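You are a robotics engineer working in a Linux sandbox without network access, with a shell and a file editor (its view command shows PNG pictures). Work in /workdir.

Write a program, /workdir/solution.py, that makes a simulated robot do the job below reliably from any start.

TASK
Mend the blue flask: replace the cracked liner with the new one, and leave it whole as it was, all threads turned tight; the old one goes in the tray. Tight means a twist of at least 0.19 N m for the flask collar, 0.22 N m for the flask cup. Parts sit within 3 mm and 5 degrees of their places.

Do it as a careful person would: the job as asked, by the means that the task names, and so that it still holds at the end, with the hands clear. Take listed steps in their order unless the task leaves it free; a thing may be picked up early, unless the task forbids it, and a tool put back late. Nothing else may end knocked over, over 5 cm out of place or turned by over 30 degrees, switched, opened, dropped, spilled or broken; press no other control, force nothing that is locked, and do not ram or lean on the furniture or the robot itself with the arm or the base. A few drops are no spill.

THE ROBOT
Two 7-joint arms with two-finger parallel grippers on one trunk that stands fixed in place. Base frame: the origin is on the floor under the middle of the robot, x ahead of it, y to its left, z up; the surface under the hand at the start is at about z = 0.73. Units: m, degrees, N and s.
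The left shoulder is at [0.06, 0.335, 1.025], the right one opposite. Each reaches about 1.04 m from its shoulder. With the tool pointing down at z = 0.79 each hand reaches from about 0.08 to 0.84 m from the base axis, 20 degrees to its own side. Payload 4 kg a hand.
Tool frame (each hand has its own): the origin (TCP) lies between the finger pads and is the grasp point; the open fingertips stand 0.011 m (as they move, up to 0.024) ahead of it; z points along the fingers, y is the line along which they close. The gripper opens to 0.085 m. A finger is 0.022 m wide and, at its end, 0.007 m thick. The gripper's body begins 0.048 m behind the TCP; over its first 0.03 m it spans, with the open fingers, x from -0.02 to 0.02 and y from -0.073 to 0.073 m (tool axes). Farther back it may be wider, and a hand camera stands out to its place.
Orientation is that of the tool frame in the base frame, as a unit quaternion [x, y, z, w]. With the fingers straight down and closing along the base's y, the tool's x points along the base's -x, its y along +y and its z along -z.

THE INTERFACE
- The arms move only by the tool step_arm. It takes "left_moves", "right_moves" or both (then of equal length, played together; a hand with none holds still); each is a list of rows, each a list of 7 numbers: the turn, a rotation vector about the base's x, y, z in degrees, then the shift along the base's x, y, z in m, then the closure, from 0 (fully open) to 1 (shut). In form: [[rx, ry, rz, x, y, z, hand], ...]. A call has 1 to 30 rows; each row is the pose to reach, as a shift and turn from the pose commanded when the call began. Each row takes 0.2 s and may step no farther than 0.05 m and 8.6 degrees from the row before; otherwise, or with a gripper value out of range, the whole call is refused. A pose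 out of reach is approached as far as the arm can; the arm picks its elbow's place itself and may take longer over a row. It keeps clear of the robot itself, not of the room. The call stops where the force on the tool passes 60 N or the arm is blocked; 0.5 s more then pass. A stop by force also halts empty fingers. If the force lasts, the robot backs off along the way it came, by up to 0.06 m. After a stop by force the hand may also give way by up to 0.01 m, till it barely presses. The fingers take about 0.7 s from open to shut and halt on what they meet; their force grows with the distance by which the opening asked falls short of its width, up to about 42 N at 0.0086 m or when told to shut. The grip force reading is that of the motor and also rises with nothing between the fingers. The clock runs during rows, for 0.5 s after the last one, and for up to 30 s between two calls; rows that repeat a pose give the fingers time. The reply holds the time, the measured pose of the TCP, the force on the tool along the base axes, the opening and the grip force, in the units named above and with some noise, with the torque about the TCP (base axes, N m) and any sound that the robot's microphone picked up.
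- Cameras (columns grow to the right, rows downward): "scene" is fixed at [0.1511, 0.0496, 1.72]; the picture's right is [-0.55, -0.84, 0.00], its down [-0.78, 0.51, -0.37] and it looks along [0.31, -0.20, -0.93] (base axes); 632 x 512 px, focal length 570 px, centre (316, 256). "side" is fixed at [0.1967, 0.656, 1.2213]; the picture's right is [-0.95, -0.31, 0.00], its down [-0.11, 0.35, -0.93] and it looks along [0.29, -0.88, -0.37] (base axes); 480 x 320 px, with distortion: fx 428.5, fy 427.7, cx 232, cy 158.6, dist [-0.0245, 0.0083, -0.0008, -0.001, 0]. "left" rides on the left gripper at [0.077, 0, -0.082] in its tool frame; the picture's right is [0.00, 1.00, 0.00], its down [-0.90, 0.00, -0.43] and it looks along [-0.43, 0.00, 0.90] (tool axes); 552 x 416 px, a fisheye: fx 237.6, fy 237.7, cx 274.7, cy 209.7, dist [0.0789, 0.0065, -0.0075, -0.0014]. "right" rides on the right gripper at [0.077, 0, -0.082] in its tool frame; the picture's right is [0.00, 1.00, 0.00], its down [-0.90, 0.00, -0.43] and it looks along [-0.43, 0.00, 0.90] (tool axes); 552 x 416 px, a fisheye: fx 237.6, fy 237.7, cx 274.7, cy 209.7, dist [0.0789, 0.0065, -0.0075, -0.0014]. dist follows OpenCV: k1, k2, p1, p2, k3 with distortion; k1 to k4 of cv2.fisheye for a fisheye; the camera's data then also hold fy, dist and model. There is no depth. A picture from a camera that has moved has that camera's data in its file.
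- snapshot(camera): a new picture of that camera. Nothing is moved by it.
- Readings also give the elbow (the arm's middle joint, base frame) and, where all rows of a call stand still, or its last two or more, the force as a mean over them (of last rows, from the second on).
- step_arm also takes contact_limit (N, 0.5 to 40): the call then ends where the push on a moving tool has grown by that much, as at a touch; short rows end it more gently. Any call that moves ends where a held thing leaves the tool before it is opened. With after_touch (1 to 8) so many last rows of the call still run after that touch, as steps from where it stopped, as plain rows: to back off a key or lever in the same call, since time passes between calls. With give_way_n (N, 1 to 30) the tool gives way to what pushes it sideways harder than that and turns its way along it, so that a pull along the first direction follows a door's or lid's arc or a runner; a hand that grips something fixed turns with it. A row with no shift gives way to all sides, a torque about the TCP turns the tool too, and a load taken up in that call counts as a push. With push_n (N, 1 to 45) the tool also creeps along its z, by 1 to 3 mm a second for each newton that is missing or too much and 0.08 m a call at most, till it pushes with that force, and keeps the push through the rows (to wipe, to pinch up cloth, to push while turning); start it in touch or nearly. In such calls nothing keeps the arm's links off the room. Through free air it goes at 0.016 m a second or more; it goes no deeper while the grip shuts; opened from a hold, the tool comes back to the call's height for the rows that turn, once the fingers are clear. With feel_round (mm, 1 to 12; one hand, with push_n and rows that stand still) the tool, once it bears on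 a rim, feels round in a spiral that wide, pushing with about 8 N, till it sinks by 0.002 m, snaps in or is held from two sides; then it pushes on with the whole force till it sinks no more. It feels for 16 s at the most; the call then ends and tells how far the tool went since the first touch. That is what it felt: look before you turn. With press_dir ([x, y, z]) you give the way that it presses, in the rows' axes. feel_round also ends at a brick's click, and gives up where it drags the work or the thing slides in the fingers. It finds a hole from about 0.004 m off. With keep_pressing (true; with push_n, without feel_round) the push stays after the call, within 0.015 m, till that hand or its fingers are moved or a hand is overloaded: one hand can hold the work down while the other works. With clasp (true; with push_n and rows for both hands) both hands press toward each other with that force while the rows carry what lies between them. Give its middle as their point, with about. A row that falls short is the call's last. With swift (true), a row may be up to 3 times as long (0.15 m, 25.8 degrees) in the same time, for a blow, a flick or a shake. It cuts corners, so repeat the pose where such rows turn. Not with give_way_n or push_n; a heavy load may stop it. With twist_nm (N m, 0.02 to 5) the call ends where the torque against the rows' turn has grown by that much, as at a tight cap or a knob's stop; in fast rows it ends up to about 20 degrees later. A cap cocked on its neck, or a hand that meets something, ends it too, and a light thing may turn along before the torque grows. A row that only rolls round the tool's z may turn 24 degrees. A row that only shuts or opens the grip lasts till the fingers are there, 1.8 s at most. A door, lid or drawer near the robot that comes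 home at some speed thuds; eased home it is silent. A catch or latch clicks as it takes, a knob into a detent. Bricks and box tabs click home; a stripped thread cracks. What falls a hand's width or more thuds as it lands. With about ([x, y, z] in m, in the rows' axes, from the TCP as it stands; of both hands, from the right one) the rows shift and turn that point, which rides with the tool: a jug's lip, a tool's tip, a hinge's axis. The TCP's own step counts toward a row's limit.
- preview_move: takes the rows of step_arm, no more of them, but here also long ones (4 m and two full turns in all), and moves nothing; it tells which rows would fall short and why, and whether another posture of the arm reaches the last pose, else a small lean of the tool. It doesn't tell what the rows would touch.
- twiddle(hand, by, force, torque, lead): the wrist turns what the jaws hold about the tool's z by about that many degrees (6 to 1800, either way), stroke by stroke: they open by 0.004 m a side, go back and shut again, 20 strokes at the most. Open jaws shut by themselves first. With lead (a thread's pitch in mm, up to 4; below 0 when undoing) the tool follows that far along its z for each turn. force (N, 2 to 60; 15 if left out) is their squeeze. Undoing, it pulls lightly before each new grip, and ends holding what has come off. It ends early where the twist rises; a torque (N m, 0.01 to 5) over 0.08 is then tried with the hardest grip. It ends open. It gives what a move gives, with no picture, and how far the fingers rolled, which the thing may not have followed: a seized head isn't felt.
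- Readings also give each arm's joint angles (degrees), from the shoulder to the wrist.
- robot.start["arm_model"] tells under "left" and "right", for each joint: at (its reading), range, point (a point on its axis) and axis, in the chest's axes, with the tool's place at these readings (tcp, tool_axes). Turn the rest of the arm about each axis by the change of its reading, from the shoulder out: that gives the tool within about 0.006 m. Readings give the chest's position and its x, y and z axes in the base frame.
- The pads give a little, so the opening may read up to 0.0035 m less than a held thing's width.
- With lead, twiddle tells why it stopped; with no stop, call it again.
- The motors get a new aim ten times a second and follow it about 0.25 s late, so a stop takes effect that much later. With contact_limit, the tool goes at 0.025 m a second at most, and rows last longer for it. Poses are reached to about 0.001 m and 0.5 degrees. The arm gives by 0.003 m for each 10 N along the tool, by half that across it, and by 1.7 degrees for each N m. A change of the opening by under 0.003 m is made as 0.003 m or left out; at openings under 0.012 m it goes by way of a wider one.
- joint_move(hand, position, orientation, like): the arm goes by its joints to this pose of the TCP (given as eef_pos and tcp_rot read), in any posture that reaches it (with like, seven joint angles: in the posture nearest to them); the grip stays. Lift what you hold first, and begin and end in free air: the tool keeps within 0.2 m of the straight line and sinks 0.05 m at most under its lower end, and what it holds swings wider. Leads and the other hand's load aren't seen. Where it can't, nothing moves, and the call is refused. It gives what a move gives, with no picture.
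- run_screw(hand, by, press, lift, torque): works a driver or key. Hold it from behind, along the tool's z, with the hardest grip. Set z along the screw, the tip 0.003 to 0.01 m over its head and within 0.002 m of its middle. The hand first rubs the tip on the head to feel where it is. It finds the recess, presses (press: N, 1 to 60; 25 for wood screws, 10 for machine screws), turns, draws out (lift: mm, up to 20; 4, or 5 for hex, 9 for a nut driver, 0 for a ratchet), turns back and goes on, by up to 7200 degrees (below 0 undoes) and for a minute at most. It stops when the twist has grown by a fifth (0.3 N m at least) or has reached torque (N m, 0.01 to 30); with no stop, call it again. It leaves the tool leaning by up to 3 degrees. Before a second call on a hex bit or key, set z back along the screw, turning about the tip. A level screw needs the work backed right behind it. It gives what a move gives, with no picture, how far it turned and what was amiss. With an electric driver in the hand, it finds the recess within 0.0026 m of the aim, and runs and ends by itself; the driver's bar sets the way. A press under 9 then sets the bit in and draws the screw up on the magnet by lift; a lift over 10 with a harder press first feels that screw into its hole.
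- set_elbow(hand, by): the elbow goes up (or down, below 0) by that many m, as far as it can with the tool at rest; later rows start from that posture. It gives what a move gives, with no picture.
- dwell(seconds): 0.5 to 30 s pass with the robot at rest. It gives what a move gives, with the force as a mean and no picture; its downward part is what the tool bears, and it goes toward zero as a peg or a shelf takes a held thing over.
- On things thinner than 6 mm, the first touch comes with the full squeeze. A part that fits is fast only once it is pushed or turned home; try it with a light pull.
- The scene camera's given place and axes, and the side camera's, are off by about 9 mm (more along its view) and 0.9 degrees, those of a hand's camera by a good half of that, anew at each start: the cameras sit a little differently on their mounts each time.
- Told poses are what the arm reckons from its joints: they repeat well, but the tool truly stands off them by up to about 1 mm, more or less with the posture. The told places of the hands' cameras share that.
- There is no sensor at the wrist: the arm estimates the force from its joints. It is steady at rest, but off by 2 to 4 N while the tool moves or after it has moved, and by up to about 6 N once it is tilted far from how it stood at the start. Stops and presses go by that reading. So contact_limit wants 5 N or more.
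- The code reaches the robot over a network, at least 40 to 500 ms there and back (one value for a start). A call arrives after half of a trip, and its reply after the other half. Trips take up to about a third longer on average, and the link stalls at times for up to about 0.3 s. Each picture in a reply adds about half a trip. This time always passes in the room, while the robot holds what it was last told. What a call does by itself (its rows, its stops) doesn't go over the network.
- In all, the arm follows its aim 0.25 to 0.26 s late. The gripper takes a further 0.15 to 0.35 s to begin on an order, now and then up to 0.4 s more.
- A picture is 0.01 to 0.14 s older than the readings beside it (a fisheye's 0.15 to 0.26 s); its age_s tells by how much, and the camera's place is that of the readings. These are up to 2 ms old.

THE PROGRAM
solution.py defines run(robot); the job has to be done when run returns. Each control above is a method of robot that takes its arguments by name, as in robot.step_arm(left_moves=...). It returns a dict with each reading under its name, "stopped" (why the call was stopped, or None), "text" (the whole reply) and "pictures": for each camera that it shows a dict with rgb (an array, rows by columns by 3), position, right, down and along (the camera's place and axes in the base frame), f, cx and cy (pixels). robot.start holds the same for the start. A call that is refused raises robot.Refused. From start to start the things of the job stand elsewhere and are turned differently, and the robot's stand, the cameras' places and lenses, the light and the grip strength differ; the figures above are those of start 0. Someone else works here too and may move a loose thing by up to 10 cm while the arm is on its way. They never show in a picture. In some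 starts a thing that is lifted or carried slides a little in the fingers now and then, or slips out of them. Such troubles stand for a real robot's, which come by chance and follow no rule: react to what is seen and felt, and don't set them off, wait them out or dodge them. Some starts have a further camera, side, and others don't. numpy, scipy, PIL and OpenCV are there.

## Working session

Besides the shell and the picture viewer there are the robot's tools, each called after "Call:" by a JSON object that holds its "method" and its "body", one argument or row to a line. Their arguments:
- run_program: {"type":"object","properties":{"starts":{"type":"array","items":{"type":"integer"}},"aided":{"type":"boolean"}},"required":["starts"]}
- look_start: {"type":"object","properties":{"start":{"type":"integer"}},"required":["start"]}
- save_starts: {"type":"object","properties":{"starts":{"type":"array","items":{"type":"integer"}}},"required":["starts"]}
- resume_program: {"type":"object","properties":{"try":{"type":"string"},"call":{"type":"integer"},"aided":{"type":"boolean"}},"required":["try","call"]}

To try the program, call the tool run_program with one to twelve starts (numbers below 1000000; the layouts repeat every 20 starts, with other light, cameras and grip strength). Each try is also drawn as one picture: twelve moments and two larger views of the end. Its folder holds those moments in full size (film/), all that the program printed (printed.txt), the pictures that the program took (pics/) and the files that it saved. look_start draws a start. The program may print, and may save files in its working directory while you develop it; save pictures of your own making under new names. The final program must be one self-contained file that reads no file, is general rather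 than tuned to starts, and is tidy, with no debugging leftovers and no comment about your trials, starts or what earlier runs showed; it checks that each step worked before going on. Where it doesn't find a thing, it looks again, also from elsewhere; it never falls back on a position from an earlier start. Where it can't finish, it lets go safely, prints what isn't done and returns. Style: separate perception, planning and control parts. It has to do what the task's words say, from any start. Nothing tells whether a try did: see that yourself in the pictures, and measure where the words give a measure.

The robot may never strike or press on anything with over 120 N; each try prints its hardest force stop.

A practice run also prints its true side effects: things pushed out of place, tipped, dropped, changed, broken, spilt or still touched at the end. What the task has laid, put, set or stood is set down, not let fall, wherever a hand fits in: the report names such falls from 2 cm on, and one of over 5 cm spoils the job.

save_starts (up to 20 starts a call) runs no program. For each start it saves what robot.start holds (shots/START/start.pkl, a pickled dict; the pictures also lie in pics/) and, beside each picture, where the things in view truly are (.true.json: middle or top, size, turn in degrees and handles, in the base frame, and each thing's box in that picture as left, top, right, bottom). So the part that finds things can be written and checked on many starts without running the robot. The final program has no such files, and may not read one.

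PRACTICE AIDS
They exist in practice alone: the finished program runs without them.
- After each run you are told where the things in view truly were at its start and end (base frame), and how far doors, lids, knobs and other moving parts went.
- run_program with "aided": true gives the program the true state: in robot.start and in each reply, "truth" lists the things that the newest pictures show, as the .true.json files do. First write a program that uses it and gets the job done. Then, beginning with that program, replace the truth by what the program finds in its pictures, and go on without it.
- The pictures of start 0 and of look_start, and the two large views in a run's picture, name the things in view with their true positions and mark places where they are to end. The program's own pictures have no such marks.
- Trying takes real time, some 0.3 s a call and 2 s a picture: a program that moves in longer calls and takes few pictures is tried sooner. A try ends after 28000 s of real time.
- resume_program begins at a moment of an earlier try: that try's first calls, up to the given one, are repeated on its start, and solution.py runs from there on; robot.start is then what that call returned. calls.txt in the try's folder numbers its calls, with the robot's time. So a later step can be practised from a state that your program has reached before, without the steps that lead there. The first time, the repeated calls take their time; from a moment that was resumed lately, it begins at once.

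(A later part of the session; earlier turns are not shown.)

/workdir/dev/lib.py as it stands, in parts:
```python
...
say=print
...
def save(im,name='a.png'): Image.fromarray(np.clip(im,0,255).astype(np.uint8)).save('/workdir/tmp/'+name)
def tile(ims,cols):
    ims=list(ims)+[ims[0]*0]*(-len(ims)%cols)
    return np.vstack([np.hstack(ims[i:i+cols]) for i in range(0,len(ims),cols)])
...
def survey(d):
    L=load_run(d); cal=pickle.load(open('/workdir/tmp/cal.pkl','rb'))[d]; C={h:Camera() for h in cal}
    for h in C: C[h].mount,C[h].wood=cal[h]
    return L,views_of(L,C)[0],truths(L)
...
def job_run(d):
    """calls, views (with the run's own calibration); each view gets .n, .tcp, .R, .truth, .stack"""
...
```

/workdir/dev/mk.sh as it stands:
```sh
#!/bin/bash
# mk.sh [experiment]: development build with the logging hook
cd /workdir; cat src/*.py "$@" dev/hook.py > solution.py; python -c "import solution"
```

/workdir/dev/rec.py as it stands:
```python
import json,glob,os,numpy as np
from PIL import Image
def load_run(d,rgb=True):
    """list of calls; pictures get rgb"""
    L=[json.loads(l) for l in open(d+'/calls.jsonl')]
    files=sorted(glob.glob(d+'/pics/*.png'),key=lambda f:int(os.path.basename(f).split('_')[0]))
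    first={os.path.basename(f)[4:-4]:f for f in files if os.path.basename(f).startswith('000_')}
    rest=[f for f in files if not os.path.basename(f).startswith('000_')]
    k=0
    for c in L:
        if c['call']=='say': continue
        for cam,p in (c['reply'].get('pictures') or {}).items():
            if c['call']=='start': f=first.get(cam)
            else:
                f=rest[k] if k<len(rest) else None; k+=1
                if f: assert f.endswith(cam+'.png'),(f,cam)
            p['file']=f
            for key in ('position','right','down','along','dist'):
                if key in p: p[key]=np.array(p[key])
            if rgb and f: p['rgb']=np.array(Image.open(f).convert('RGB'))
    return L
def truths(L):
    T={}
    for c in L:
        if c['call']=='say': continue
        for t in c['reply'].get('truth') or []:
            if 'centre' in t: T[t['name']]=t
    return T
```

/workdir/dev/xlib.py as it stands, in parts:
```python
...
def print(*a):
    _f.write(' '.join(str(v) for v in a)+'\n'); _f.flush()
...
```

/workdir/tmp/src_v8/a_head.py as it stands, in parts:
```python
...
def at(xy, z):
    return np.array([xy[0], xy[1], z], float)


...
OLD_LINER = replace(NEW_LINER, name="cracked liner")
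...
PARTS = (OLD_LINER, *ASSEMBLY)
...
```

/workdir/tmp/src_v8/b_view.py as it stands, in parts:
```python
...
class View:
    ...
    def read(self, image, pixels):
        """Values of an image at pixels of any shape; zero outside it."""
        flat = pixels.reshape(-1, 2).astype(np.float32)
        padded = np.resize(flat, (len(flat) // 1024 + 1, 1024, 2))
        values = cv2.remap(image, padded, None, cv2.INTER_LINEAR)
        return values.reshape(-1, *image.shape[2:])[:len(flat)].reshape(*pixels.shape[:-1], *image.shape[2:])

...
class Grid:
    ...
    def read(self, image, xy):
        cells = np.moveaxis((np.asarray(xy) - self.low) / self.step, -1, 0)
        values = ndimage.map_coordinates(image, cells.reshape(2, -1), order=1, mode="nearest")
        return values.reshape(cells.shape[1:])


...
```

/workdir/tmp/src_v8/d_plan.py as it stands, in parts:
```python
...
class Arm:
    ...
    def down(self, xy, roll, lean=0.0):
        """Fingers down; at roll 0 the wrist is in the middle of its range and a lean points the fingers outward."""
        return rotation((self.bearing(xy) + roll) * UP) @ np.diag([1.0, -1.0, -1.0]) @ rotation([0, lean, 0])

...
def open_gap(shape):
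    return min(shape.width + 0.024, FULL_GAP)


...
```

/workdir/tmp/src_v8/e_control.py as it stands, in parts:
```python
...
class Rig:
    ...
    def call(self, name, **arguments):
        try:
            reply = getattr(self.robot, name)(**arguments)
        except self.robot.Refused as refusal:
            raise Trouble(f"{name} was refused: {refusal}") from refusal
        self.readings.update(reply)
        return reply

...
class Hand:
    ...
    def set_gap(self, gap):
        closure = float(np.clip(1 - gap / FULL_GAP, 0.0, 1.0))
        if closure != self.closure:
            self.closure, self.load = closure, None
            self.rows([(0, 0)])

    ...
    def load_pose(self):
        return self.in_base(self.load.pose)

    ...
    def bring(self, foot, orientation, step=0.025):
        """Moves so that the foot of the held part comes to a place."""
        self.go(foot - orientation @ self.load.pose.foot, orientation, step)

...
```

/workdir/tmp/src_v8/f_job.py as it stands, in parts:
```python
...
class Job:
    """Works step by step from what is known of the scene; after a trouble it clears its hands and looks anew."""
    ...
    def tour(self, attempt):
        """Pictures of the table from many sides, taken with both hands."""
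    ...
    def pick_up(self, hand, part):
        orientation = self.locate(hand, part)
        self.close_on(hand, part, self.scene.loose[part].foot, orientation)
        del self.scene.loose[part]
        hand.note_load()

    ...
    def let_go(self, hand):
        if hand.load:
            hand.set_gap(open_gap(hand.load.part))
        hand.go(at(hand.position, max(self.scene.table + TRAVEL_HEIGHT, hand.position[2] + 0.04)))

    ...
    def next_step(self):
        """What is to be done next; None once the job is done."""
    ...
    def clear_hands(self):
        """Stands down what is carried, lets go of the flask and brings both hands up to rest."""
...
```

View /workdir/tmp/m.png

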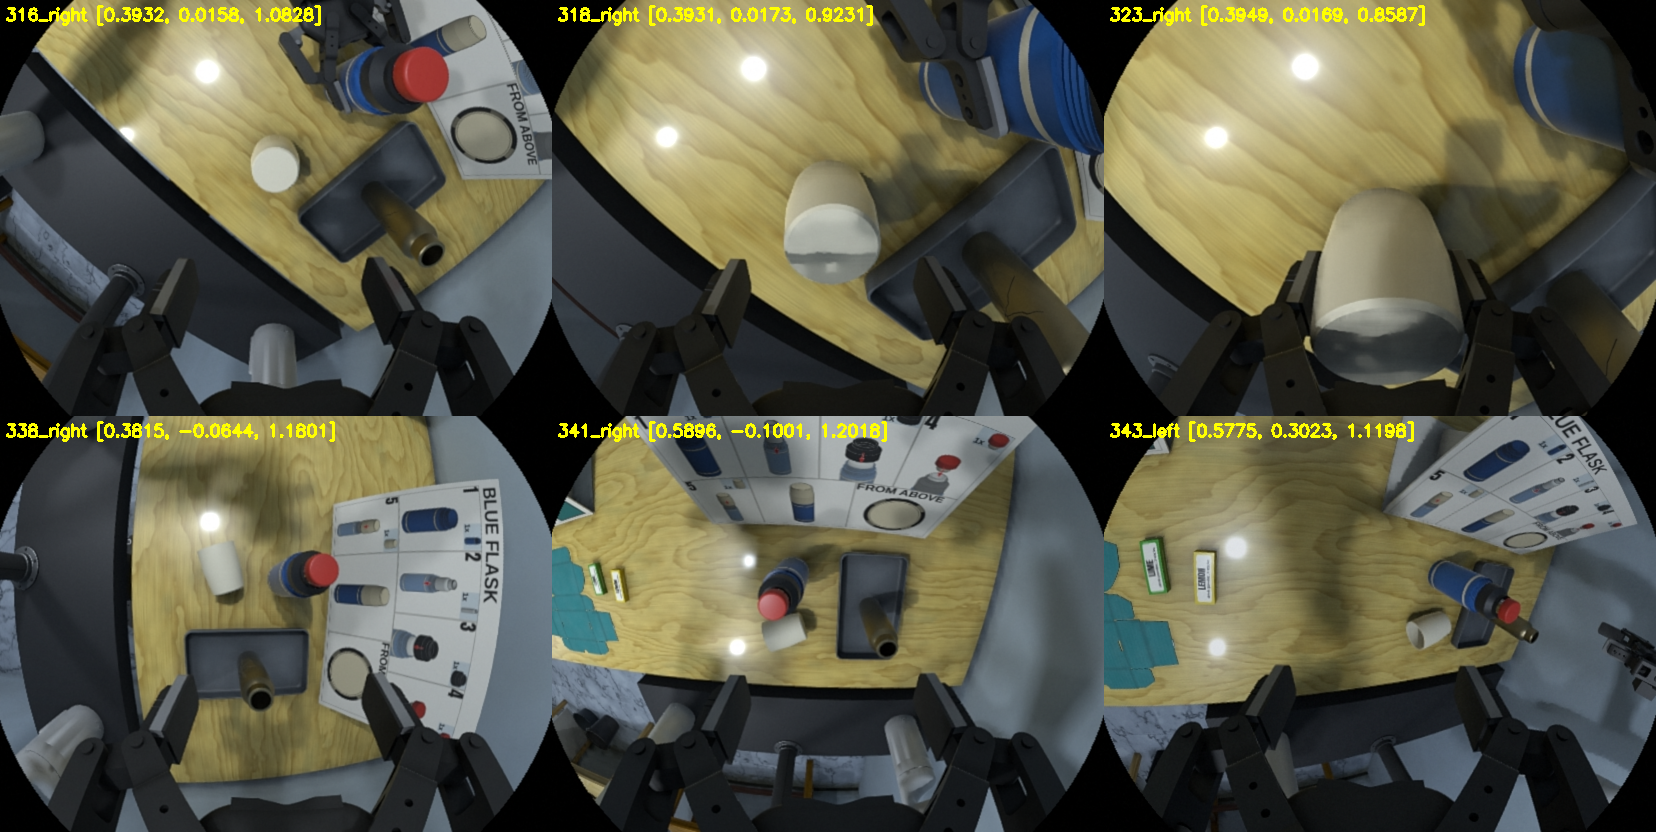

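```bash
cd /workdir && ls runs | sed 's/_.*//' | sort | uniq -c | tr '\n' ' '; echo; grep -rE "slipped|DROP" runs/*/printed.txt | sed 's#runs/##; s#/printed.txt##' | cut -c1-150; ls runs/*/calls.jsonl | wc -l
```

```text
      1 002       1 003       1 004       1 005       1 006       1 007       1 008       1 009       8 010       1 011      10 012      11 013       4 014       1 015      12 016       2 017      12 018      12 019       2 020       6 021      12 022       4 023       1 024       1 025      12 026       8 027       6 028       1 029       1 030       1 031       1 032       1 033      12 034      12 035       2 036       4 037      12 038      12 039       2 040       1 041      12 042      12 043      12 044 
021_start160:Trouble: the cup has slipped out of the right hand.
021_start162:Trouble: the new liner has slipped out of the left hand.
021_start168:Trouble: the cracked liner has slipped out of the right hand.
021_start171:Trouble: the new liner has slipped out of the right hand.
021_start171:Trouble: the stopper has slipped out of the right hand.
021_start179:Trouble: the cup has slipped out of the right hand.
022_start182:Trouble: the cup has slipped out of the right hand.
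023_start200:Trouble: the cup has slipped out of the right hand.
023_start200:Trouble: the stopper has slipped out of the right hand.
023_start200:Trouble: the collar has slipped out of the right hand.
023_start200:Trouble: the cracked liner has slipped out of the right hand.
023_start200:Trouble: the new liner has slipped out of the right hand.
023_start200:Trouble: the collar has slipped out of the right hand.
023_start203:Trouble: the cup has slipped out of the right hand.
023_start203:Trouble: the stopper has slipped out of the right hand.
023_start203:Trouble: the collar has slipped out of the right hand.
023_start203:Trouble: the cracked liner has slipped out of the right hand.
023_start203:Trouble: the new liner has slipped out of the right hand.
023_start203:Trouble: the collar has slipped out of the right hand.
023_start207:Trouble: the cup has slipped out of the right hand.
023_start207:Trouble: the stopper has slipped out of the right hand.
023_start207:Trouble: the collar has slipped out of the right hand.
023_start207:Trouble: the cracked liner has slipped out of the right hand.
023_start207:Trouble: the new liner has slipped out of the right hand.
023_start207:Trouble: the collar has slipped out of the right hand.
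023_start210:Trouble: the cup has slipped out of the right hand.
023_start210:Trouble: the stopper has slipped out of the right hand.
023_start210:Trouble: the collar has slipped out of the right hand.
023_start210:Trouble: the cracked liner has slipped out of the right hand.
023_start210:Trouble: the new liner has slipped out of the right hand.
023_start210:Trouble: the collar has slipped out of the right hand.
026_start228:Trouble: the cracked liner has slipped out of the right hand.
027_start232:DROP take_off cup h 0.22 side -> [0.449, 0.139, 0.77] tilt 0
027_start232:Trouble: the cup has slipped out of the right hand.
027_start233:DROP take_off cracked liner h 0.18 up -> [0.498, 0.041, 0.825] tilt 0
027_start233:Trouble: the cracked liner has slipped out of the right hand.
027_start233:DROP take_off cracked liner h 0.10 up -> [0.499, 0.041, 0.825] tilt 0
027_start233:Trouble: the cracked liner has slipped out of the right hand.
027_start233:DROP put_on collar h 0.15 up -> [0.408, -0.193, 0.748] tilt 0
027_start233:Trouble: the collar has slipped out of the right hand.
027_start234:DROP take_hold new liner h 0.01 side -> [0.567, 0.098, 0.817] tilt 0
027_start234:Trouble: the new liner has slipped out of the left hand.
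027_start234:DROP take_off stopper h 0.21 side -> [0.421, -0.083, 0.745] tilt 0
027_start234:Trouble: the stopper has slipped out of the right hand.
027_start234:DROP take_off collar h 0.21 up -> [0.441, 0.101, 0.893] tilt 0
027_start234:Trouble: the collar has slipped out of the right hand.
027_start234:DROP put_on new liner h 0.17 side -> [0.54, 0.218, 0.752] tilt 91
027_start235:DROP take_hold new liner h 0.01 side -> [0.464, 0.041, 0.752] tilt 91
027_start237:DROP put_on collar h 0.21 side -> None tilt None
027_start237:Trouble: the collar has slipped out of the right hand.
027_start238:DROP put_on collar h 0.21 side -> [0.662, -0.336, 0.748] tilt 180
027_start239:DROP take_hold new liner h 0.02 side -> [0.379, 0.076, 0.818] tilt 7
027_start239:Trouble: the new liner has slipped out of the left hand.
027_start239:DROP take_off cup h 0.22 side -> [0.185, -0.013, 0.761] tilt 91
035_start314:Trouble: the new liner has slipped out of the left hand.
035_start314:Trouble: the new liner has slipped out of the left hand.
035_start318:Trouble: the new liner has slipped out of the right hand.
037_start304:Trouble: the new liner has slipped out of the right hand.
037_start311:Trouble: the new liner has slipped out of the right hand.
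037_start317:Trouble: the new liner has slipped out of the right hand.
037_start318:Trouble: the new liner has slipped out of the right hand.
038_start1010:Trouble: the new liner has slipped out of the left hand.
043_start3009:Trouble: the cracked liner has slipped out of the right hand.
043_start3009:Trouble: the cracked liner has slipped out of the right hand.
044_start3019:Trouble: the cup has slipped out of the right hand.
142
```

```bash
cd /workdir && cat dev/replay.py dev/show.py dev/mont.py | head -120; sed -n 1,60p dev/sim.py
```

```text
# replay.py run [from]: feeds a recorded try's replies to the current sources till the calls differ
exec(open('/workdir/dev/lib.py').read())
np.set_printoptions(precision=4)
class End(BaseException): pass
class Fake:
    class Refused(Exception): pass
    def __init__(s,L): s.L=[c for c in L if c['call']!='say']; s.start=s.L[0]['reply']; s.n=0
    def __getattr__(s,name):
        def call(**k):
            s.n+=1
            if s.n>=len(s.L) or s.L[s.n]['call']!=name or set(k)!=set(s.L[s.n]['args']):
                raise End(f'{s.n}: {name} {list(k)}')
            return s.L[s.n]['reply']
        return call
if __name__=='__main__':
    d=glob.glob('/workdir/runs/*'+sys.argv[1]+'*')[-1]; F=Fake(load_run(d)); first=int(sys.argv[2]) if len(sys.argv)>2 else 0
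    say=lambda *a: F.n>=first and print(F.n,*[str(x).replace('np.float64','')[:200] for x in a])
    try: run(F)
    except End as e: print('diverged at',e)
import sys,json,glob,re,numpy as np
np.set_printoptions(precision=4,suppress=True,linewidth=200)
# show.py run [from_call] [to_call] [flags: c calls, t truth]
d=glob.glob('/workdir/runs/*'+sys.argv[1]+'*')[-1] if not sys.argv[1].startswith('/') else sys.argv[1]
a=int(sys.argv[2]) if len(sys.argv)>2 else 0; b=int(sys.argv[3]) if len(sys.argv)>3 else 10**6; fl=sys.argv[4] if len(sys.argv)>4 else ''
last={}; t=0
for l in open(d+'/calls.jsonl'):
    c=json.loads(l)
    if c['call']!='say': t=c['reply'].get('time_s',t)
    ch=[]
    if c['call']!='say':
        for x in c['reply'].get('truth') or []:
            if 'centre' in x and re.search('flask|liner|tray',x['name']):
                v=(*x['centre'],x.get('tilt',0),x.get('yaw',0)); o=last.get(x['name'])
                if o is None or np.abs(np.array(v[:3])-o[:3]).max()>0.0015 or abs(v[3]-o[3])>1 or ('y' in fl and abs(v[4]-o[4])>2):
                    ch.append(f"{x['name'].replace('flask ','')} {v[:3]} t{v[3]} y{v[4]:.0f}"); last[x['name']]=v
    if not a<=c['n']<=b: continue
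    if c['call']=='say': print(c['n'],f'{t:.0f}s',c['text'].replace('np.float64','').replace('np.float32','')[:230]); continue
    r=c['reply']
    if ch and 't' in fl: print(c['n'],'   T',*ch,sep=' | ')
    if 'c' in fl and c['call'] not in('snapshot','start'):
        h='left' if 'left_moves' in c['args'] and 'right_moves' not in c['args'] or c['args'].get('hand')=='left' else 'right'
        print(c['n'],f'{t:.0f}s','/'.join(c['stack'][-4:-1]),h[0],r[h+'_eef_pos'],'F',r[h+'_wrist_force'],'gap',r[h+'_finger_gap'],(r['stopped'] or '')[:70],r.get('sound') or r.get('sounds') or '')
    elif r.get('stopped') and 's' in fl: print(c['n'],'STOP',r['stopped'][:100])
# mont.py PREFIX: the left camera just before the cup goes on, and after it is tight
import sys,cv2,glob,numpy as np,json
tiles=[]
for d in sorted(glob.glob('runs/'+sys.argv[1]+'*')):
    f=sorted(glob.glob(d+'/pics/*left.png'),key=lambda x:int(x.split('/')[-1].split('_')[0]))
    def dark(x):
        im=cv2.imread(x).astype(float).mean(2); return im[135:190,250:300].mean()/np.percentile(im[:300,120:430],90)
    k=max(i for i,x in enumerate(f) if dark(x)<0.45 and json.load(open(x[:-3]+'json'))['position'][2]<0.92)
    t=np.hstack([cv2.imread(x)[0:330,175:375] for x in (f[k],f[k+1])])
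    tiles.append(cv2.putText(cv2.resize(t,None,fx=.8,fy=.8,interpolation=cv2.INTER_AREA),d.split('start')[-1],(4,20),0,.7,(0,255,0),2))
tiles+= [0*tiles[0]]*(-len(tiles)%4)
cv2.imwrite('tmp/m.png',np.vstack([np.hstack(tiles[i:i+4]) for i in range(0,len(tiles),4)]))
# sim.py layouts K [seed]: the job's logic with perfect hands and eyes, and one part moved at random
exec(open('/workdir/dev/lib.py').read())
import copy as _copy, io, contextlib, collections
np.set_printoptions(precision=3)
say=lambda *a: None
def load_scene(k):
    d=pickle.load(open(f'/workdir/tmp/scenes/{k:02d}.pkl','rb')); S=Surroundings.__new__(Surroundings)
    S.grid,S.table,S.bare_reach,S.distances=Grid(0.01),d['table'],d['bare'],d['dist']
    return Scene(S,d['table'],Tray(*d['tray']),Pose(d['flask'],UP),[OLD_LINER,COLLAR,STOPPER,CUP],{NEW_LINER:Pose(d['liner'],UP)})
Surroundings.__deepcopy__=lambda s,m: s
Shape.__deepcopy__=lambda s,m: s
Arm.__deepcopy__=lambda s,m: s
class SHand(Hand):
    def __init__(s,rig,name): Hand.__init__(s,rig,name); s.p,s.o=s.arm.rest_pose()
    position=property(lambda s:s.p); orientation=property(lambda s:s.o); gap=property(lambda s:s.load.part.width if s.load else 0.08)
    def look(s): return s
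    def past(s,*a): return s
    def change_posture(s,p,o,j): s.p,s.o=p,o
    def go(s,p,o=None,step=0): s.p=np.array(p); s.o=s.o if o is None else o
    def feel(s,shift,force,turn=0): s.p=s.p+shift; return False
    def rows(s,*a,**k): return False
    def raise_elbow(s): pass
    def spans(s,part): return True
    def note_load(s): pass
    def follow_load(s,v): return 0,0
    def lower(s,floor): s.p=s.p+(floor-s.load_pose.foot[2])*UP; return 0.0
class SRig:
    def __init__(s): s.left,s.right=SHand(s,'left'),SHand(s,'right')
def track(part,views,known,allowed):
    J=SJob.now
    if J.jump and J.jump[0] is part:
        xy=J.jump[1]; J.jump=None; J.scene.loose[part]=Pose(J.scene.ground(xy),UP); return J.scene.loose[part]
    return known
def fit(shape,views,pose,*a): return replace(pose,quality=1.0)
class SJob(Job):
    def __init__(s,scene):
        class R: start={}
        Job.__init__(s,R); s.rig=SRig(); s.left,s.right=s.rig.left,s.rig.right; s.first=scene; s.jump=None; s.shots=None; s.log=[]; s.skip=False
    def clear_hands(s):
        if not s.skip: Job.clear_hands(s)
    def survey(s,attempt):
        if s.skip: s.skip=False; return
        s.scene=s.first if s.scene is None else replace(s.scene,hold=None); s.stowed=False
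        if s.log.count('survey')>2: raise Stuck
        s.log.append('survey')
    def watch(s,v): return False
    def check_hold(s): pass
    def measure_flask(s): pass
    def lift_of(s,part): return 0.0
    def pull_free(s): s.scene.fitted.remove(s.right.load.part); return True
    def unscrew(s,part,start): s.pull_free()
    def screw_on(s,part): pass
    def seat(s,part): pass
    def set_down(s,hand,*a):
        part=hand.load.part; Job.set_down(s,hand,*a); s.log.append(f'{hand.name[0]}:{part.name}>{s.scene.loose[part].xy}')
        if len(s.log)>40: raise Stuck
    def shift_flask(s,way): Job.shift_flask(s,way); s.log.append(f'flask>{way.spot}')
    def put_on(s,part):
        if s.shots is not None and part not in s.shots:
            shots,s.shots=s.shots,None; shots[part]=_copy.deepcopy(s); s.shots=shots
```

```bash
cd /workdir && cat dev/lib.py; cat > dev/x_tip.py <<'E'


# ---- development only: takes the flask apart, drops the parts with a slant and records a survey
import random as _random
class _End(BaseException): pass
_rng = None
def _drop(job, hand, part, height, lean, roll=None):
    scene = job.scene
    orientation = hand.arm.down(hand.position, _rng.uniform(-100, 100) if roll is None else roll, lean)
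    xy = hand.load_pose.xy
    hand.bring(at(xy, scene.table + 0.23), hand.orientation)
    hand.bring(at(xy, scene.table + 0.23), orientation)
    hand.bring(at(xy, scene.table + height), orientation)
    hand.set_gap(open_gap(part))
    job.rig.call('dwell', seconds=3)
    job.let_go(hand)
    truth = [t for t in job.rig.call('snapshot', camera=hand.name).get('truth', []) if part.name in t['name']]
    t = truth[0] if truth else {}
    msg = f"DROP {part.name} h {height:.2f} lean {lean:.0f} at {xy.round(2)} -> {t.get('centre')} tilt {t.get('tilt')}"
    say(msg); print(msg)
def _mend(self):
    global _rng
    _rng = _random.Random(int(abs(self.rig.readings['right_eef_pos'][0]) * 1e5) + 7)
    self.survey(0)
    try:
        while self.scene.fitted:
            self.next_step()()
        self.clear_hands()
        self.survey(1)
        for part in _rng.sample(PARTS, 5):
            if part is OLD_LINER and _rng.random() < 0.5: continue
            try:
                self.pick_up(self.right, part)
                if part.height > 0.1: _drop(self, self.right, part, _rng.uniform(0.02, 0.15), _rng.choice([-1, 1]) * _rng.uniform(12, 22))
                else: _drop(self, self.right, part, _rng.uniform(0.08, 0.2), _rng.choice([-1, 1]) * _rng.uniform(10, 35))
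            except Trouble as e:
                print('T', e); self.clear_hands()
    except Trouble as e:
        print('T', e)
    self.clear_hands()
    say('FINAL TOUR'); self.tour(2)
Job.mend = _mend
E
dev/mk.sh dev/x_tip.py; ls runs/027_start235 runs/027_start235/film
```

```text
import sys,glob,time; sys.path.insert(0,'/workdir/dev')
from rec import *
for _f in sorted(glob.glob('/workdir/src/*.py')): exec(compile(open(_f).read(),_f,'exec'))
say=print
np.set_printoptions(suppress=True,precision=2,linewidth=220)
def views_of(L,cams=None):
    cams=cams or {'left':Camera(),'right':Camera()}; V=[]; gap={}
    for c in L:
        if c['call']=='say': continue
        for h in cams:
            gap[h]=c['reply'].get(h+'_finger_gap',gap.get(h))
            p=(c['reply'].get('pictures') or {}).get(h)
            if p and 'rgb' in p:
                v=View(p,cams[h],gap[h]); v.hand=h; v.call=c; V.append(v)
    return V,cams
def save(im,name='a.png'): Image.fromarray(np.clip(im,0,255).astype(np.uint8)).save('/workdir/tmp/'+name)
def tile(ims,cols):
    ims=list(ims)+[ims[0]*0]*(-len(ims)%cols)
    return np.vstack([np.hstack(ims[i:i+cols]) for i in range(0,len(ims),cols)])
import pickle
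def survey(d):
    L=load_run(d); cal=pickle.load(open('/workdir/tmp/cal.pkl','rb'))[d]; C={h:Camera() for h in cal}
    for h in C: C[h].mount,C[h].wood=cal[h]
    return L,views_of(L,C)[0],truths(L)
def draw(v,shape,pose,im=None,col=(255,0,0)):
    im=v.picture['rgb'].copy() if im is None else im
    P,_=contour(shape,pose,v.origin); u=v.project(P); ok=v.read(v.clear,u)>0.5
    for a in u[ok].round().astype(int): im[a[1],a[0]]=col
    return im
import re
def job_run(d):
    """calls, views (with the run's own calibration); each view gets .n, .tcp, .R, .truth, .stack"""
    d=glob.glob('/workdir/runs/*'+d+'*')[-1] if not d.startswith('/') else d
    L=load_run(d); C={h:Camera() for h in('left','right')}; table=0.73
    for c in L:
        if c['call']=='say' and c['text'].startswith('cal '):
            x=np.array([float(v) for v in re.findall(r'-?\d+\.\d*(?:e-?\d+)?',c['text'])]); table=x[0]
            C['left'].mount,C['left'].wood,C['right'].mount,C['right'].wood=x[1:7],x[7:9],x[9:15],x[15:17]
    V=[]; R={}
    for c in L:
        if c['call']=='say': continue
        R.update(c['reply'])
        for h in C:
            p=(c['reply'].get('pictures') or {}).get(h)
            if p and 'rgb' in p:
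                v=View(p,C[h],R[h+'_finger_gap']); v.hand=h; v.n=c['n']; v.stack=c['stack']; v.table=table
                v.tcp=np.array(R[h+'_eef_pos']); v.R=Rotation.from_quat(R[h+'_tcp_rot']).as_matrix(); v.readings=dict(R)
                v.truth={t['name'].replace('flask ',''):t for t in c['reply'].get('truth') or [] if 'centre' in t}; V.append(v)
    return L,V
_P=PARTS; PARTS_={p.name:p for p in(CUP,COLLAR,STOPPER,NEW_LINER,OLD_LINER,CASING)}
def true_foot(v,name):
    t=v.truth.get(name); return None if t is None else np.array(t['centre'])-UP*{'collar':0.0185,'stopper':0.0155}.get(name,PARTS_[name].height/2)
def gam(im,g=0.7): return np.ascontiguousarray((255*(im/255.)**g).astype(np.uint8))
runs/027_start235:
calls.jsonl
calls.txt
film
film.png
pics
printed.txt
solution.py

runs/027_start235/film:
00_0s.png
01_7s.png
02_13s.png
03_13s.png
04_19s.png
05_24s.png
06_32s.png
07_37s.png
08_43s.png
09_43s.png
10_47s.png
11_47s.png
```

Call:
{"method": "run_program", "body": {
  "starts": [4000,4001,4005,4007,4010,4012,4015,4019],
  "aided": true
}}

```text
start 4000: the program ran to its end; ended at 534 s after 264 calls; force stops 0; side effects: none; picture: runs/045_start4000/film.png
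truly, at the start (base frame, m): flask casing middle [0.593, -0.05, 0.805], turned -63.0 degrees; new liner middle [0.469, 0.128, 0.817], turned -103.0 degrees; flask cup middle [0.593, -0.05, 0.896], turned -63.0 degrees; tray top [0.515, -0.29, 0.734], turned -90.0 degrees; tray middle [0.515, -0.29, 0.745], turned -90.0 degrees; lemon box middle [0.565, 0.305, 0.739], turned -4.0 degrees
truly, at the end (base frame, m): flask casing middle [0.592, -0.05, 0.805], turned -63.0 degrees; new liner middle [0.461, 0.233, 0.752], turned 176.0 degrees; flask stopper middle [0.44, -0.002, 0.745], turned 11.0 degrees; flask collar middle [0.39, -0.174, 0.748], turned 15.0 degrees; flask cup middle [0.492, -0.165, 0.763], turned 30.0 degrees; cracked liner middle [0.517, -0.292, 0.821], turned 4.0 degrees; tray top [0.515, -0.29, 0.734], turned -90.0 degrees; tray middle [0.515, -0.29, 0.745], turned -90.0 degrees; teal mailer right inner wall middle [0.445, 0.408, 0.731], turned to -0.0 degrees (shut 90.0, open 0.0); teal mailer right wall top middle [0.445, 0.435, 0.731], turned to -0.0 degrees (shut 90.0, open 0.0); lemon box middle [0.565, 0.305, 0.739], turned -4.0 degrees; teal mailer right outer wall middle [0.445, 0.462, 0.731], turned to -0.0 degrees (shut 90.0, open 0.0); teal mailer right front ear middle [0.373, 0.469, 0.731], turned to -0.0 degrees (shut 90.0, open 0.0); lime box middle [0.585, 0.385, 0.739], turned 3.0 degrees; teal mailer right back ear middle [0.517, 0.469, 0.731], turned to 0.0 degrees (shut 90.0, open 0.0)
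truly, parts that move: teal mailer right inner wall turns from 90 (shut) to 0 (open) degrees: -0 at the start, -0 to -0 on the way, -0 at the end; teal mailer right wall top turns from 90 (shut) to 0 (open) degrees: -0 at the start, -0 to -0 on the way, -0 at the end; teal mailer right outer wall turns from 90 (shut) to 0 (open) degrees: -0 at the start, -0 to -0 on the way, -0 at the end; teal mailer right front ear turns from 90 (shut) to 0 (open) degrees: -0 at the start, -0 to -0 on the way, -0 at the end; teal mailer right back ear turns from 90 (shut) to 0 (open) degrees: 0 at the start, 0 to 0 on the way, 0 at the end; teal mailer right lid wing turns from 90 (shut) to 0 (open) degrees: 0 at the start, 0 to 0 on the way, 0 at the end
T the right hand fell short of a pose
DROP new liner h 0.09 lean 13 at [0.47 0.13] -> [0.461, 0.233, 0.752] tilt 89
DROP collar h 0.15 lean -13 at [ 0.54 -0.18] -> [0.39, -0.174, 0.748] tilt 180
DROP cup h 0.09 lean -33 at [ 0.46 -0.1 ] -> [0.492, -0.165, 0.763] tilt 97

start 4001: the program ran to its end; ended at 490 s after 260 calls; force stops 0; side effects: none; picture: runs/045_start4001/film.png
truly, at the start (base frame, m): flask casing middle [0.311, 0.143, 0.805], turned -142.0 degrees; new liner middle [0.428, 0.115, 0.817], turned -56.0 degrees; flask cup middle [0.311, 0.143, 0.896], turned -142.0 degrees; tray top [0.464, -0.04, 0.734], turned 83.0 degrees; tray middle [0.464, -0.04, 0.745], turned 83.0 degrees; lemon box middle [0.465, 0.405, 0.739], turned -4.0 degrees; lime box middle [0.485, 0.485, 0.739], turned 3.0 degrees; teal mailer right inner wall middle [0.345, 0.508, 0.731], turned to -0.0 degrees (shut 90.0, open 0.0)
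truly, at the end (base frame, m): flask casing middle [0.311, 0.143, 0.805], turned -142.0 degrees; new liner middle [0.441, 0.099, 0.817], turned -57.0 degrees; flask stopper middle [0.558, -0.171, 0.747], turned -178.0 degrees; flask collar middle [0.295, -0.113, 0.748], turned -22.0 degrees; flask cup middle [0.289, 0.055, 0.77], turned 36.0 degrees; cracked liner middle [0.465, -0.04, 0.821], turned -78.0 degrees; tray top [0.464, -0.04, 0.734], turned 83.0 degrees; lemon box middle [0.465, 0.405, 0.739], turned -4.0 degrees; lime box middle [0.485, 0.485, 0.739], turned 3.0 degrees; teal mailer right inner wall middle [0.345, 0.508, 0.731], turned to -0.0 degrees (shut 90.0, open 0.0); tray middle [0.464, -0.04, 0.745], turned 83.0 degrees; teal mailer right wall top middle [0.345, 0.535, 0.731], turned to -0.0 degrees (shut 90.0, open 0.0)
truly, parts that move: teal mailer right inner wall turns from 90 (shut) to 0 (open) degrees: -0 at the start, -0 to -0 on the way, -0 at the end; teal mailer right wall top turns from 90 (shut) to 0 (open) degrees: -0 at the start, -0 to -0 on the way, -0 at the end; teal mailer right outer wall turns from 90 (shut) to 0 (open) degrees: -0 at the start, -0 to -0 on the way, -0 at the end; teal mailer right front ear turns from 90 (shut) to 0 (open) degrees: -0 at the start, -0 to -0 on the way, -0 at the end; teal mailer right back ear turns from 90 (shut) to 0 (open) degrees: 0 at the start, 0 to 0 on the way, 0 at the end; teal mailer right lid wing turns from 90 (shut) to 0 (open) degrees: 0 at the start, 0 to 0 on the way, 0 at the end; teal mailer front wall turns from 90 (shut) to 0 (open) degrees: 0 at the start, 0 to 0 on the way, 0 at the end; teal mailer back wall turns from 90 (shut) to 0 (open) degrees: -0 at the start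, -0 to -0 on the way, -0 at the end
DROP cup h 0.14 lean 20 at [0.28 0.  ] -> [0.276, -0.012, 0.77] tilt 0
DROP stopper h 0.10 lean 12 at [ 0.38 -0.16] -> [0.558, -0.171, 0.747] tilt 60
T the right hand fell short of a pose
DROP collar h 0.14 lean -34 at [ 0.28 -0.1 ] -> [0.295, -0.113, 0.748] tilt 0

start 4005: the program ran to its end; ended at 547 s after 267 calls; force stops 0; side effects: none; picture: runs/045_start4005/film.png
truly, at the start (base frame, m): flask casing middle [0.453, 0.132, 0.805], turned -162.0 degrees; new liner middle [0.33, 0.096, 0.817], turned -113.0 degrees; flask cup middle [0.453, 0.132, 0.896], turned -162.0 degrees; tray top [0.415, -0.19, 0.734], turned -90.0 degrees; tray middle [0.415, -0.19, 0.745], turned -90.0 degrees; leaflet middle [0.672, 0.068, 0.863], turned -96.0 degrees; lemon box middle [0.465, 0.405, 0.739], turned -4.0 degrees
truly, at the end (base frame, m): 
truly, parts that move: teal mailer right inner wall turns from 90 (shut) to 0 (open) degrees: -0 at the start, -0 to -0 on the way, -0 at the end; teal mailer right wall top turns from 90 (shut) to 0 (open) degrees: -0 at the start, -0 to -0 on the way, -0 at the end; teal mailer right back ear turns from 90 (shut) to 0 (open) degrees: 0 at the start, 0 to 0 on the way, 0 at the end; teal mailer right outer wall turns from 90 (shut) to 0 (open) degrees: -0 at the start, -0 to -0 on the way, -0 at the end; teal mailer right lid wing turns from 90 (shut) to 0 (open) degrees: 0 at the start, 0 to 0 on the way, 0 at the end; teal mailer right front ear turns from 90 (shut) to 0 (open) degrees: -0 at the start, -0 to -0 on the way, -0 at the end; teal mailer back wall turns from 90 (shut) to 0 (open) degrees: -0 at the start, -0 to -0 on the way, -0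 at the end; teal mailer lid turns from 90 (shut) to 0 (open) degrees: -0 at the start, -0 to -0 on the way, -0 at the end
DROP cup h 0.11 lean -11 at [ 0.42 -0.04] -> [0.488, -0.037, 0.763] tilt 97
DROP stopper h 0.12 lean 19 at [ 0.32 -0.04] -> [0.395, -0.088, 0.745] tilt 180
DROP collar h 0.09 lean 23 at [ 0.54 -0.  ] -> None tilt None
DROP new liner h 0.13 lean 22 at [0.33 0.09] -> None tilt None

start 4007: the program ran to its end; ended at 615 s after 288 calls; force stops 0; side effects: none; picture: runs/045_start4007/film.png
truly, at the start (base frame, m): flask casing middle [0.494, 0.02, 0.805], turned -12.0 degrees; new liner middle [0.4, 0.175, 0.817], turned -158.0 degrees; flask cup middle [0.494, 0.02, 0.896], turned -12.0 degrees; tray top [0.415, -0.19, 0.734], turned -90.0 degrees; tray middle [0.415, -0.19, 0.745], turned -90.0 degrees; lemon box middle [0.465, 0.405, 0.739], turned -4.0 degrees; leaflet middle [0.716, 0.073, 0.863], turned -91.0 degrees
truly, at the end (base frame, m): 
truly, parts that move: teal mailer right inner wall turns from 90 (shut) to 0 (open) degrees: -0 at the start, -0 to -0 on the way, -0 at the end; teal mailer right wall top turns from 90 (shut) to 0 (open) degrees: -0 at the start, -0 to -0 on the way, -0 at the end; teal mailer right outer wall turns from 90 (shut) to 0 (open) degrees: -0 at the start, -0 to -0 on the way, -0 at the end; teal mailer right back ear turns from 90 (shut) to 0 (open) degrees: 0 at the start, 0 to 0 on the way, 0 at the end; teal mailer right lid wing turns from 90 (shut) to 0 (open) degrees: 0 at the start, 0 to 0 on the way, 0 at the end
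DROP cracked liner h 0.11 lean 17 at [ 0.42 -0.19] -> [0.339, -0.183, 0.774] tilt 77
DROP collar h 0.11 lean -11 at [ 0.6  -0.22] -> [0.572, -0.24, 0.748] tilt 0
DROP cup h 0.11 lean -23 at [ 0.36 -0.04] -> [0.259, -0.086, 0.763] tilt 97
DROP new liner h 0.06 lean -15 at [0.38 0.12] -> [0.378, 0.124, 0.817] tilt 0
DROP stopper h 0.17 lean -32 at [0.28 0.02] -> None tilt None

start 4010: the program ran to its end; ended at 621 s after 305 calls; force stops 0; side effects: none; picture: runs/045_start4010/film.png
truly, at the start (base frame, m): flask casing middle [0.385, 0.064, 0.805], turned -71.0 degrees; new liner middle [0.482, 0.164, 0.817], turned -47.0 degrees; flask cup middle [0.385, 0.064, 0.896], turned -71.0 degrees; tray top [0.468, -0.137, 0.734], turned -27.0 degrees; lemon box middle [0.465, 0.305, 0.739], turned -4.0 degrees; lime box middle [0.485, 0.385, 0.739], turned 3.0 degrees; tray middle [0.468, -0.137, 0.745], turned -27.0 degrees; teal mailer right inner wall middle [0.345, 0.408, 0.731], turned to -0.0 degrees (shut 90.0, open 0.0); teal mailer right wall top middle [0.345, 0.435, 0.731], turned to -0.0 degrees (shut 90.0, open 0.0)
truly, at the end (base frame, m): flask casing middle [0.386, 0.064, 0.805], turned -70.0 degrees; new liner middle [0.279, 0.16, 0.817], turned -66.0 degrees; flask stopper middle [0.312, 0.016, 0.747], turned 114.0 degrees; flask collar middle [0.456, 0.155, 0.748], turned 65.0 degrees; flask cup middle [0.201, -0.073, 0.762], turned -143.0 degrees; cracked liner middle [0.468, -0.138, 0.821], turned 6.0 degrees; tray top [0.468, -0.137, 0.734], turned -27.0 degrees; lemon box middle [0.465, 0.305, 0.739], turned -4.0 degrees; lime box middle [0.485, 0.385, 0.739], turned 3.0 degrees; teal mailer right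 inner wall middle [0.345, 0.408, 0.731], turned to -0.0 degrees (shut 90.0, open 0.0); tray middle [0.468, -0.137, 0.745], turned -27.0 degrees; teal mailer right wall top middle [0.345, 0.435, 0.731], turned to -0.0 degrees (shut 90.0, open 0.0); teal mailer right back ear middle [0.417, 0.469, 0.731], turned to 0.0 degrees (shut 90.0, open 0.0); teal mailer right outer wall middle [0.345, 0.462, 0.731], turned to -0.0 degrees (shut 90.0, open 0.0); teal mailer right lid wing middle [0.493, 0.477, 0.731], turned to 0.0 degrees (shut 90.0, open 0.0); teal mailer right front ear middle [0.273, 0.469, 0.731], turned to -0.0 degrees (shut 90.0, open 0.0)
truly, parts that move: teal mailer right inner wall turns from 90 (shut) to 0 (open) degrees: -0 at the start, -0 to -0 on the way, -0 at the end; teal mailer right wall top turns from 90 (shut) to 0 (open) degrees: -0 at the start, -0 to -0 on the way, -0 at the end; teal mailer right back ear turns from 90 (shut) to 0 (open) degrees: 0 at the start, 0 to 0 on the way, 0 at the end; teal mailer right outer wall turns from 90 (shut) to 0 (open) degrees: -0 at the start, -0 to -0 on the way, -0 at the end; teal mailer right lid wing turns from 90 (shut) to 0 (open) degrees: 0 at the start, 0 to 0 on the way, 0 at the end; teal mailer right front ear turns from 90 (shut) to 0 (open) degrees: -0 at the start, -0 to -0 on the way, -0 at the end; teal mailer lid turns from 90 (shut) to 0 (open) degrees: -0 at the start, -0 to -0 on the way, -0 at the end; teal mailer back wall turns from 90 (shut) to 0 (open) degrees: -0 at the start, -0 to -0 on the way, -0 at the end
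DROP stopper h 0.10 lean -22 at [0.26 0.03] -> [0.272, 0.008, 0.747] tilt 60
T the right hand fell short of a pose
T the right hand fell short of a pose
DROP collar h 0.13 lean 13 at [0.52 0.02] -> [0.456, 0.155, 0.748] tilt 180
DROP cup h 0.10 lean -24 at [ 0.32 -0.06] -> [0.201, -0.073, 0.762] tilt 95

start 4012: the program crashed; ended at 485 s after 236 calls; force stops 0; side effects: vac cup is still touched; picture: runs/045_start4012/film.png
truly, at the start (base frame, m): flask casing middle [0.381, 0.167, 0.805], turned -21.0 degrees; new liner middle [0.357, -0.024, 0.817], turned -121.0 degrees; flask cup middle [0.381, 0.166, 0.896], turned -21.0 degrees; tray top [0.415, -0.19, 0.734], turned -90.0 degrees; tray middle [0.415, -0.19, 0.745], turned -90.0 degrees; lemon box middle [0.465, 0.405, 0.739], turned -4.0 degrees; lime box middle [0.485, 0.485, 0.739], turned 3.0 degrees; leaflet middle [0.698, -0.044, 0.863], turned -93.0 degrees; teal mailer right inner wall middle [0.345, 0.508, 0.731], turned to -0.0 degrees (shut 90.0, open 0.0); teal mailer right wall top middle [0.345, 0.535, 0.731], turned to -0.0 degrees (shut 90.0, open 0.0)
truly, at the end (base frame, m): 
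truly, parts that move: teal mailer right inner wall turns from 90 (shut) to 0 (open) degrees: -0 at the start, -0 to -0 on the way, -0 at the end; teal mailer right wall top turns from 90 (shut) to 0 (open) degrees: -0 at the start, -0 to -0 on the way, -0 at the end; teal mailer right outer wall turns from 90 (shut) to 0 (open) degrees: -0 at the start, -0 to -0 on the way, -0 at the end; teal mailer right back ear turns from 90 (shut) to 0 (open) degrees: 0 at the start, 0 to 0 on the way, 0 at the end; teal mailer right front ear turns from 90 (shut) to 0 (open) degrees: -0 at the start, -0 to -0 on the way, -0 at the end; teal mailer right lid wing turns from 90 (shut) to 0 (open) degrees: 0 at the start, 0 to 0 on the way, 0 at the end; teal mailer front wall turns from 90 (shut) to 0 (open) degrees: 0 at the start, 0 to 0 on the way, 0 at the end
DROP new liner h 0.11 lean -19 at [ 0.36 -0.02] -> [0.484, -0.047, 0.752] tilt 91
T the fingers met something on the way to the collar
DROP stopper h 0.18 lean 10 at [0.28 0.09] -> None tilt None
T the right hand fell short of a pose
T the right hand fell short of a pose
Traceback (most recent call last):
  File "solution.py", line 1935, in run
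    _run(spy)
    ~~~~^^^^^
  File "solution.py", line 1857, in run
    Job(robot).mend()
    ~~~~~~~~~~~~~~~^^
  File "solution.py", line 1897, in _mend
    self.clear_hands()
    ~~~~~~~~~~~~~~~~^^
  File "solution.py", line 1808, in clear_hands
    self.set_down(hand)
    ~~~~~~~~~~~~~^^^^^^
  File "solution.py", line 1509, in set_down
    self.carry(hand, foot[:2], orientation, height)
    ~~~~~~~~~~^^^^^^^^^^^^^^^^^^^^^^^^^^^^^^^^^^^^^
  File "solution.py", line 1489, in carry
    hand.bring(at(start.xy, z), hand.orientation, 0.02)
    ~~~~~~~~~~^^^^^^^^^^^^^^^^^^^^^^^^^^^^^^^^^^^^^^^^^
  File "solution.py", line 1314, in bring
    self.go(foot - orientation @ self.load.pose.foot, orientation, step)
    ~~~~~~~^^^^^^^^^^^^^^^^^^^^^^^^^^^^^^^^^^^^^^^^^^^^^^^^^^^^^^^^^^^^^
  File "solution.py", line 1235, in go
    raise Trouble(f"the {self.name} hand fell short of a pose", (self.arm, position))
<run_path>.Trouble: the right hand fell short of a pose

start 4015: the program ran to its end; ended at 83 s after 53 calls; force stops 0; side effects: none; picture: runs/045_start4015/film.png
truly, at the start (base frame, m): flask casing middle [0.373, -0.029, 0.805], turned -73.0 degrees; new liner middle [0.544, 0.205, 0.817], turned -100.0 degrees; flask cup middle [0.373, -0.029, 0.896], turned -73.0 degrees; tray top [0.415, -0.19, 0.734], turned -90.0 degrees; tray middle [0.415, -0.19, 0.745], turned -90.0 degrees; leaflet middle [0.705, -0.101, 0.863], turned -92.0 degrees
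truly, at the end (base frame, m): flask casing middle [0.37, -0.032, 0.805], turned -78.0 degrees; new liner middle [0.526, 0.018, 0.752], turned 157.0 degrees; flask cup middle [0.37, -0.032, 0.896], turned -78.0 degrees; tray top [0.415, -0.19, 0.734], turned -90.0 degrees; tray middle [0.415, -0.19, 0.745], turned -90.0 degrees; lemon box middle [0.465, 0.405, 0.739], turned -4.0 degrees; lime box middle [0.485, 0.485, 0.739], turned 3.0 degrees; teal mailer right inner wall middle [0.345, 0.508, 0.731], turned to -0.0 degrees (shut 90.0, open 0.0); teal mailer right wall top middle [0.345, 0.535, 0.731], turned to -0.0 degrees (shut 90.0, open 0.0); leaflet middle [0.705, -0.101, 0.863], turned -92.0 degrees
truly, parts that move: teal mailer right inner wall turns from 90 (shut) to 0 (open) degrees: -0 at the start, -0 to -0 on the way, -0 at the end; teal mailer right wall top turns from 90 (shut) to 0 (open) degrees: -0 at the start, -0 to -0 on the way, -0 at the end; teal mailer right lid wing turns from 90 (shut) to 0 (open) degrees: 0 at the start, 0 to 0 on the way, 0 at the end; teal mailer right back ear turns from 90 (shut) to 0 (open) degrees: 0 at the start, 0 to 0 on the way, 0 at the end; teal mailer right outer wall turns from 90 (shut) to 0 (open) degrees: -0 at the start, -0 to -0 on the way, -0 at the end
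T the new liner has slipped out of the left hand

start 4019: the program ran to its end; ended at 550 s after 288 calls; force stops 0; side effects: none; picture: runs/045_start4019/film.png
truly, at the start (base frame, m): flask casing middle [0.485, -0.035, 0.805], turned -116.0 degrees; new liner middle [0.466, 0.122, 0.817], turned 170.0 degrees; flask cup middle [0.485, -0.035, 0.896], turned -116.0 degrees; tray top [0.415, -0.19, 0.734], turned -90.0 degrees; tray middle [0.415, -0.19, 0.745], turned -90.0 degrees; leaflet middle [0.673, -0.087, 0.863], turned -92.0 degrees; lemon box middle [0.465, 0.405, 0.739], turned -4.0 degrees
truly, at the end (base frame, m): flask casing middle [0.485, -0.037, 0.805], turned -115.0 degrees; new liner middle [0.386, 0.071, 0.817], turned -159.0 degrees; flask stopper middle [0.267, -0.011, 0.747], turned 95.0 degrees; flask collar middle [0.252, 0.06, 0.748], turned 85.0 degrees; flask cup middle [0.42, -0.022, 0.763], turned 153.0 degrees; cracked liner middle [0.496, -0.148, 0.774], turned -63.0 degrees; tray top [0.417, -0.189, 0.734], turned -90.0 degrees; tray middle [0.417, -0.189, 0.745], turned -90.0 degrees; lemon box middle [0.465, 0.405, 0.739], turned -4.0 degrees; lime box middle [0.485, 0.485, 0.739], turned 3.0 degrees; teal mailer right inner wall middle [0.345, 0.508, 0.731], turned to -0.0 degrees (shut 90.0, open 0.0); leaflet middle [0.673, -0.087, 0.863], turned -92.0 degrees; teal mailer right wall top middle [0.345, 0.535, 0.731], turned to -0.0 degrees (shut 90.0, open 0.0)
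truly, parts that move: teal mailer right inner wall turns from 90 (shut) to 0 (open) degrees: -0 at the start, -0 to -0 on the way, -0 at the end; teal mailer right wall top turns from 90 (shut) to 0 (open) degrees: -0 at the start, -0 to -0 on the way, -0 at the end; teal mailer right front ear turns from 90 (shut) to 0 (open) degrees: -0 at the start, -0 to -0 on the way, -0 at the end
DROP cracked liner h 0.02 lean -19 at [ 0.41 -0.19] -> [0.496, -0.148, 0.774] tilt 77
DROP new liner h 0.13 lean 15 at [0.38 0.08] -> [0.385, 0.069, 0.817] tilt 0
DROP collar h 0.19 lean -13 at [0.26 0.12] -> [0.252, 0.06, 0.748] tilt 180
DROP stopper h 0.15 lean -25 at [ 0.27 -0.04] -> [0.267, -0.011, 0.747] tilt 60
DROP cup h 0.12 lean 15 at [ 0.34 -0.06] -> [0.42, -0.022, 0.763] tilt 97
```

```bash
cd /workdir && cat > dev/fal.py <<'E'
exec(open('/workdir/dev/lib.py').read())
def last_tour(run):
    L,V=job_run(run); V=[v for v in V if 'tour' in v.stack][-10:]
    T={}
    for v in V: T.update(v.truth)
    return L,V,T
E
python - <<'E'
exec(open('/workdir/dev/fal.py').read())
ims=[]
for r,ks in (('045_start4000',(1,3,4)),('045_start4019',(1,3,7)),('045_start4015',(0,3,5))):
    L,V,T=last_tour(r)
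    ims+=[V[k].picture['rgb'][20:330,30:530] for k in ks]
    if r.endswith('4000'): print(T['new liner'],T['cup'])
save(tile(ims,3),'m.png')
E
```

```text
{'name': 'new liner', 'centre': [0.461, 0.233, 0.752], 'size': [0.046, 0.046, 0.174], 'yaw': 176.0, 'tilt': 89, 'foot_top_z': [0.719, 0.786]} {'name': 'flask cup', 'centre': [0.492, -0.165, 0.763], 'size': [0.065, 0.065, 0.08], 'yaw': 30.0, 'tilt': 97, 'foot_top_z': [0.722, 0.803]}
```

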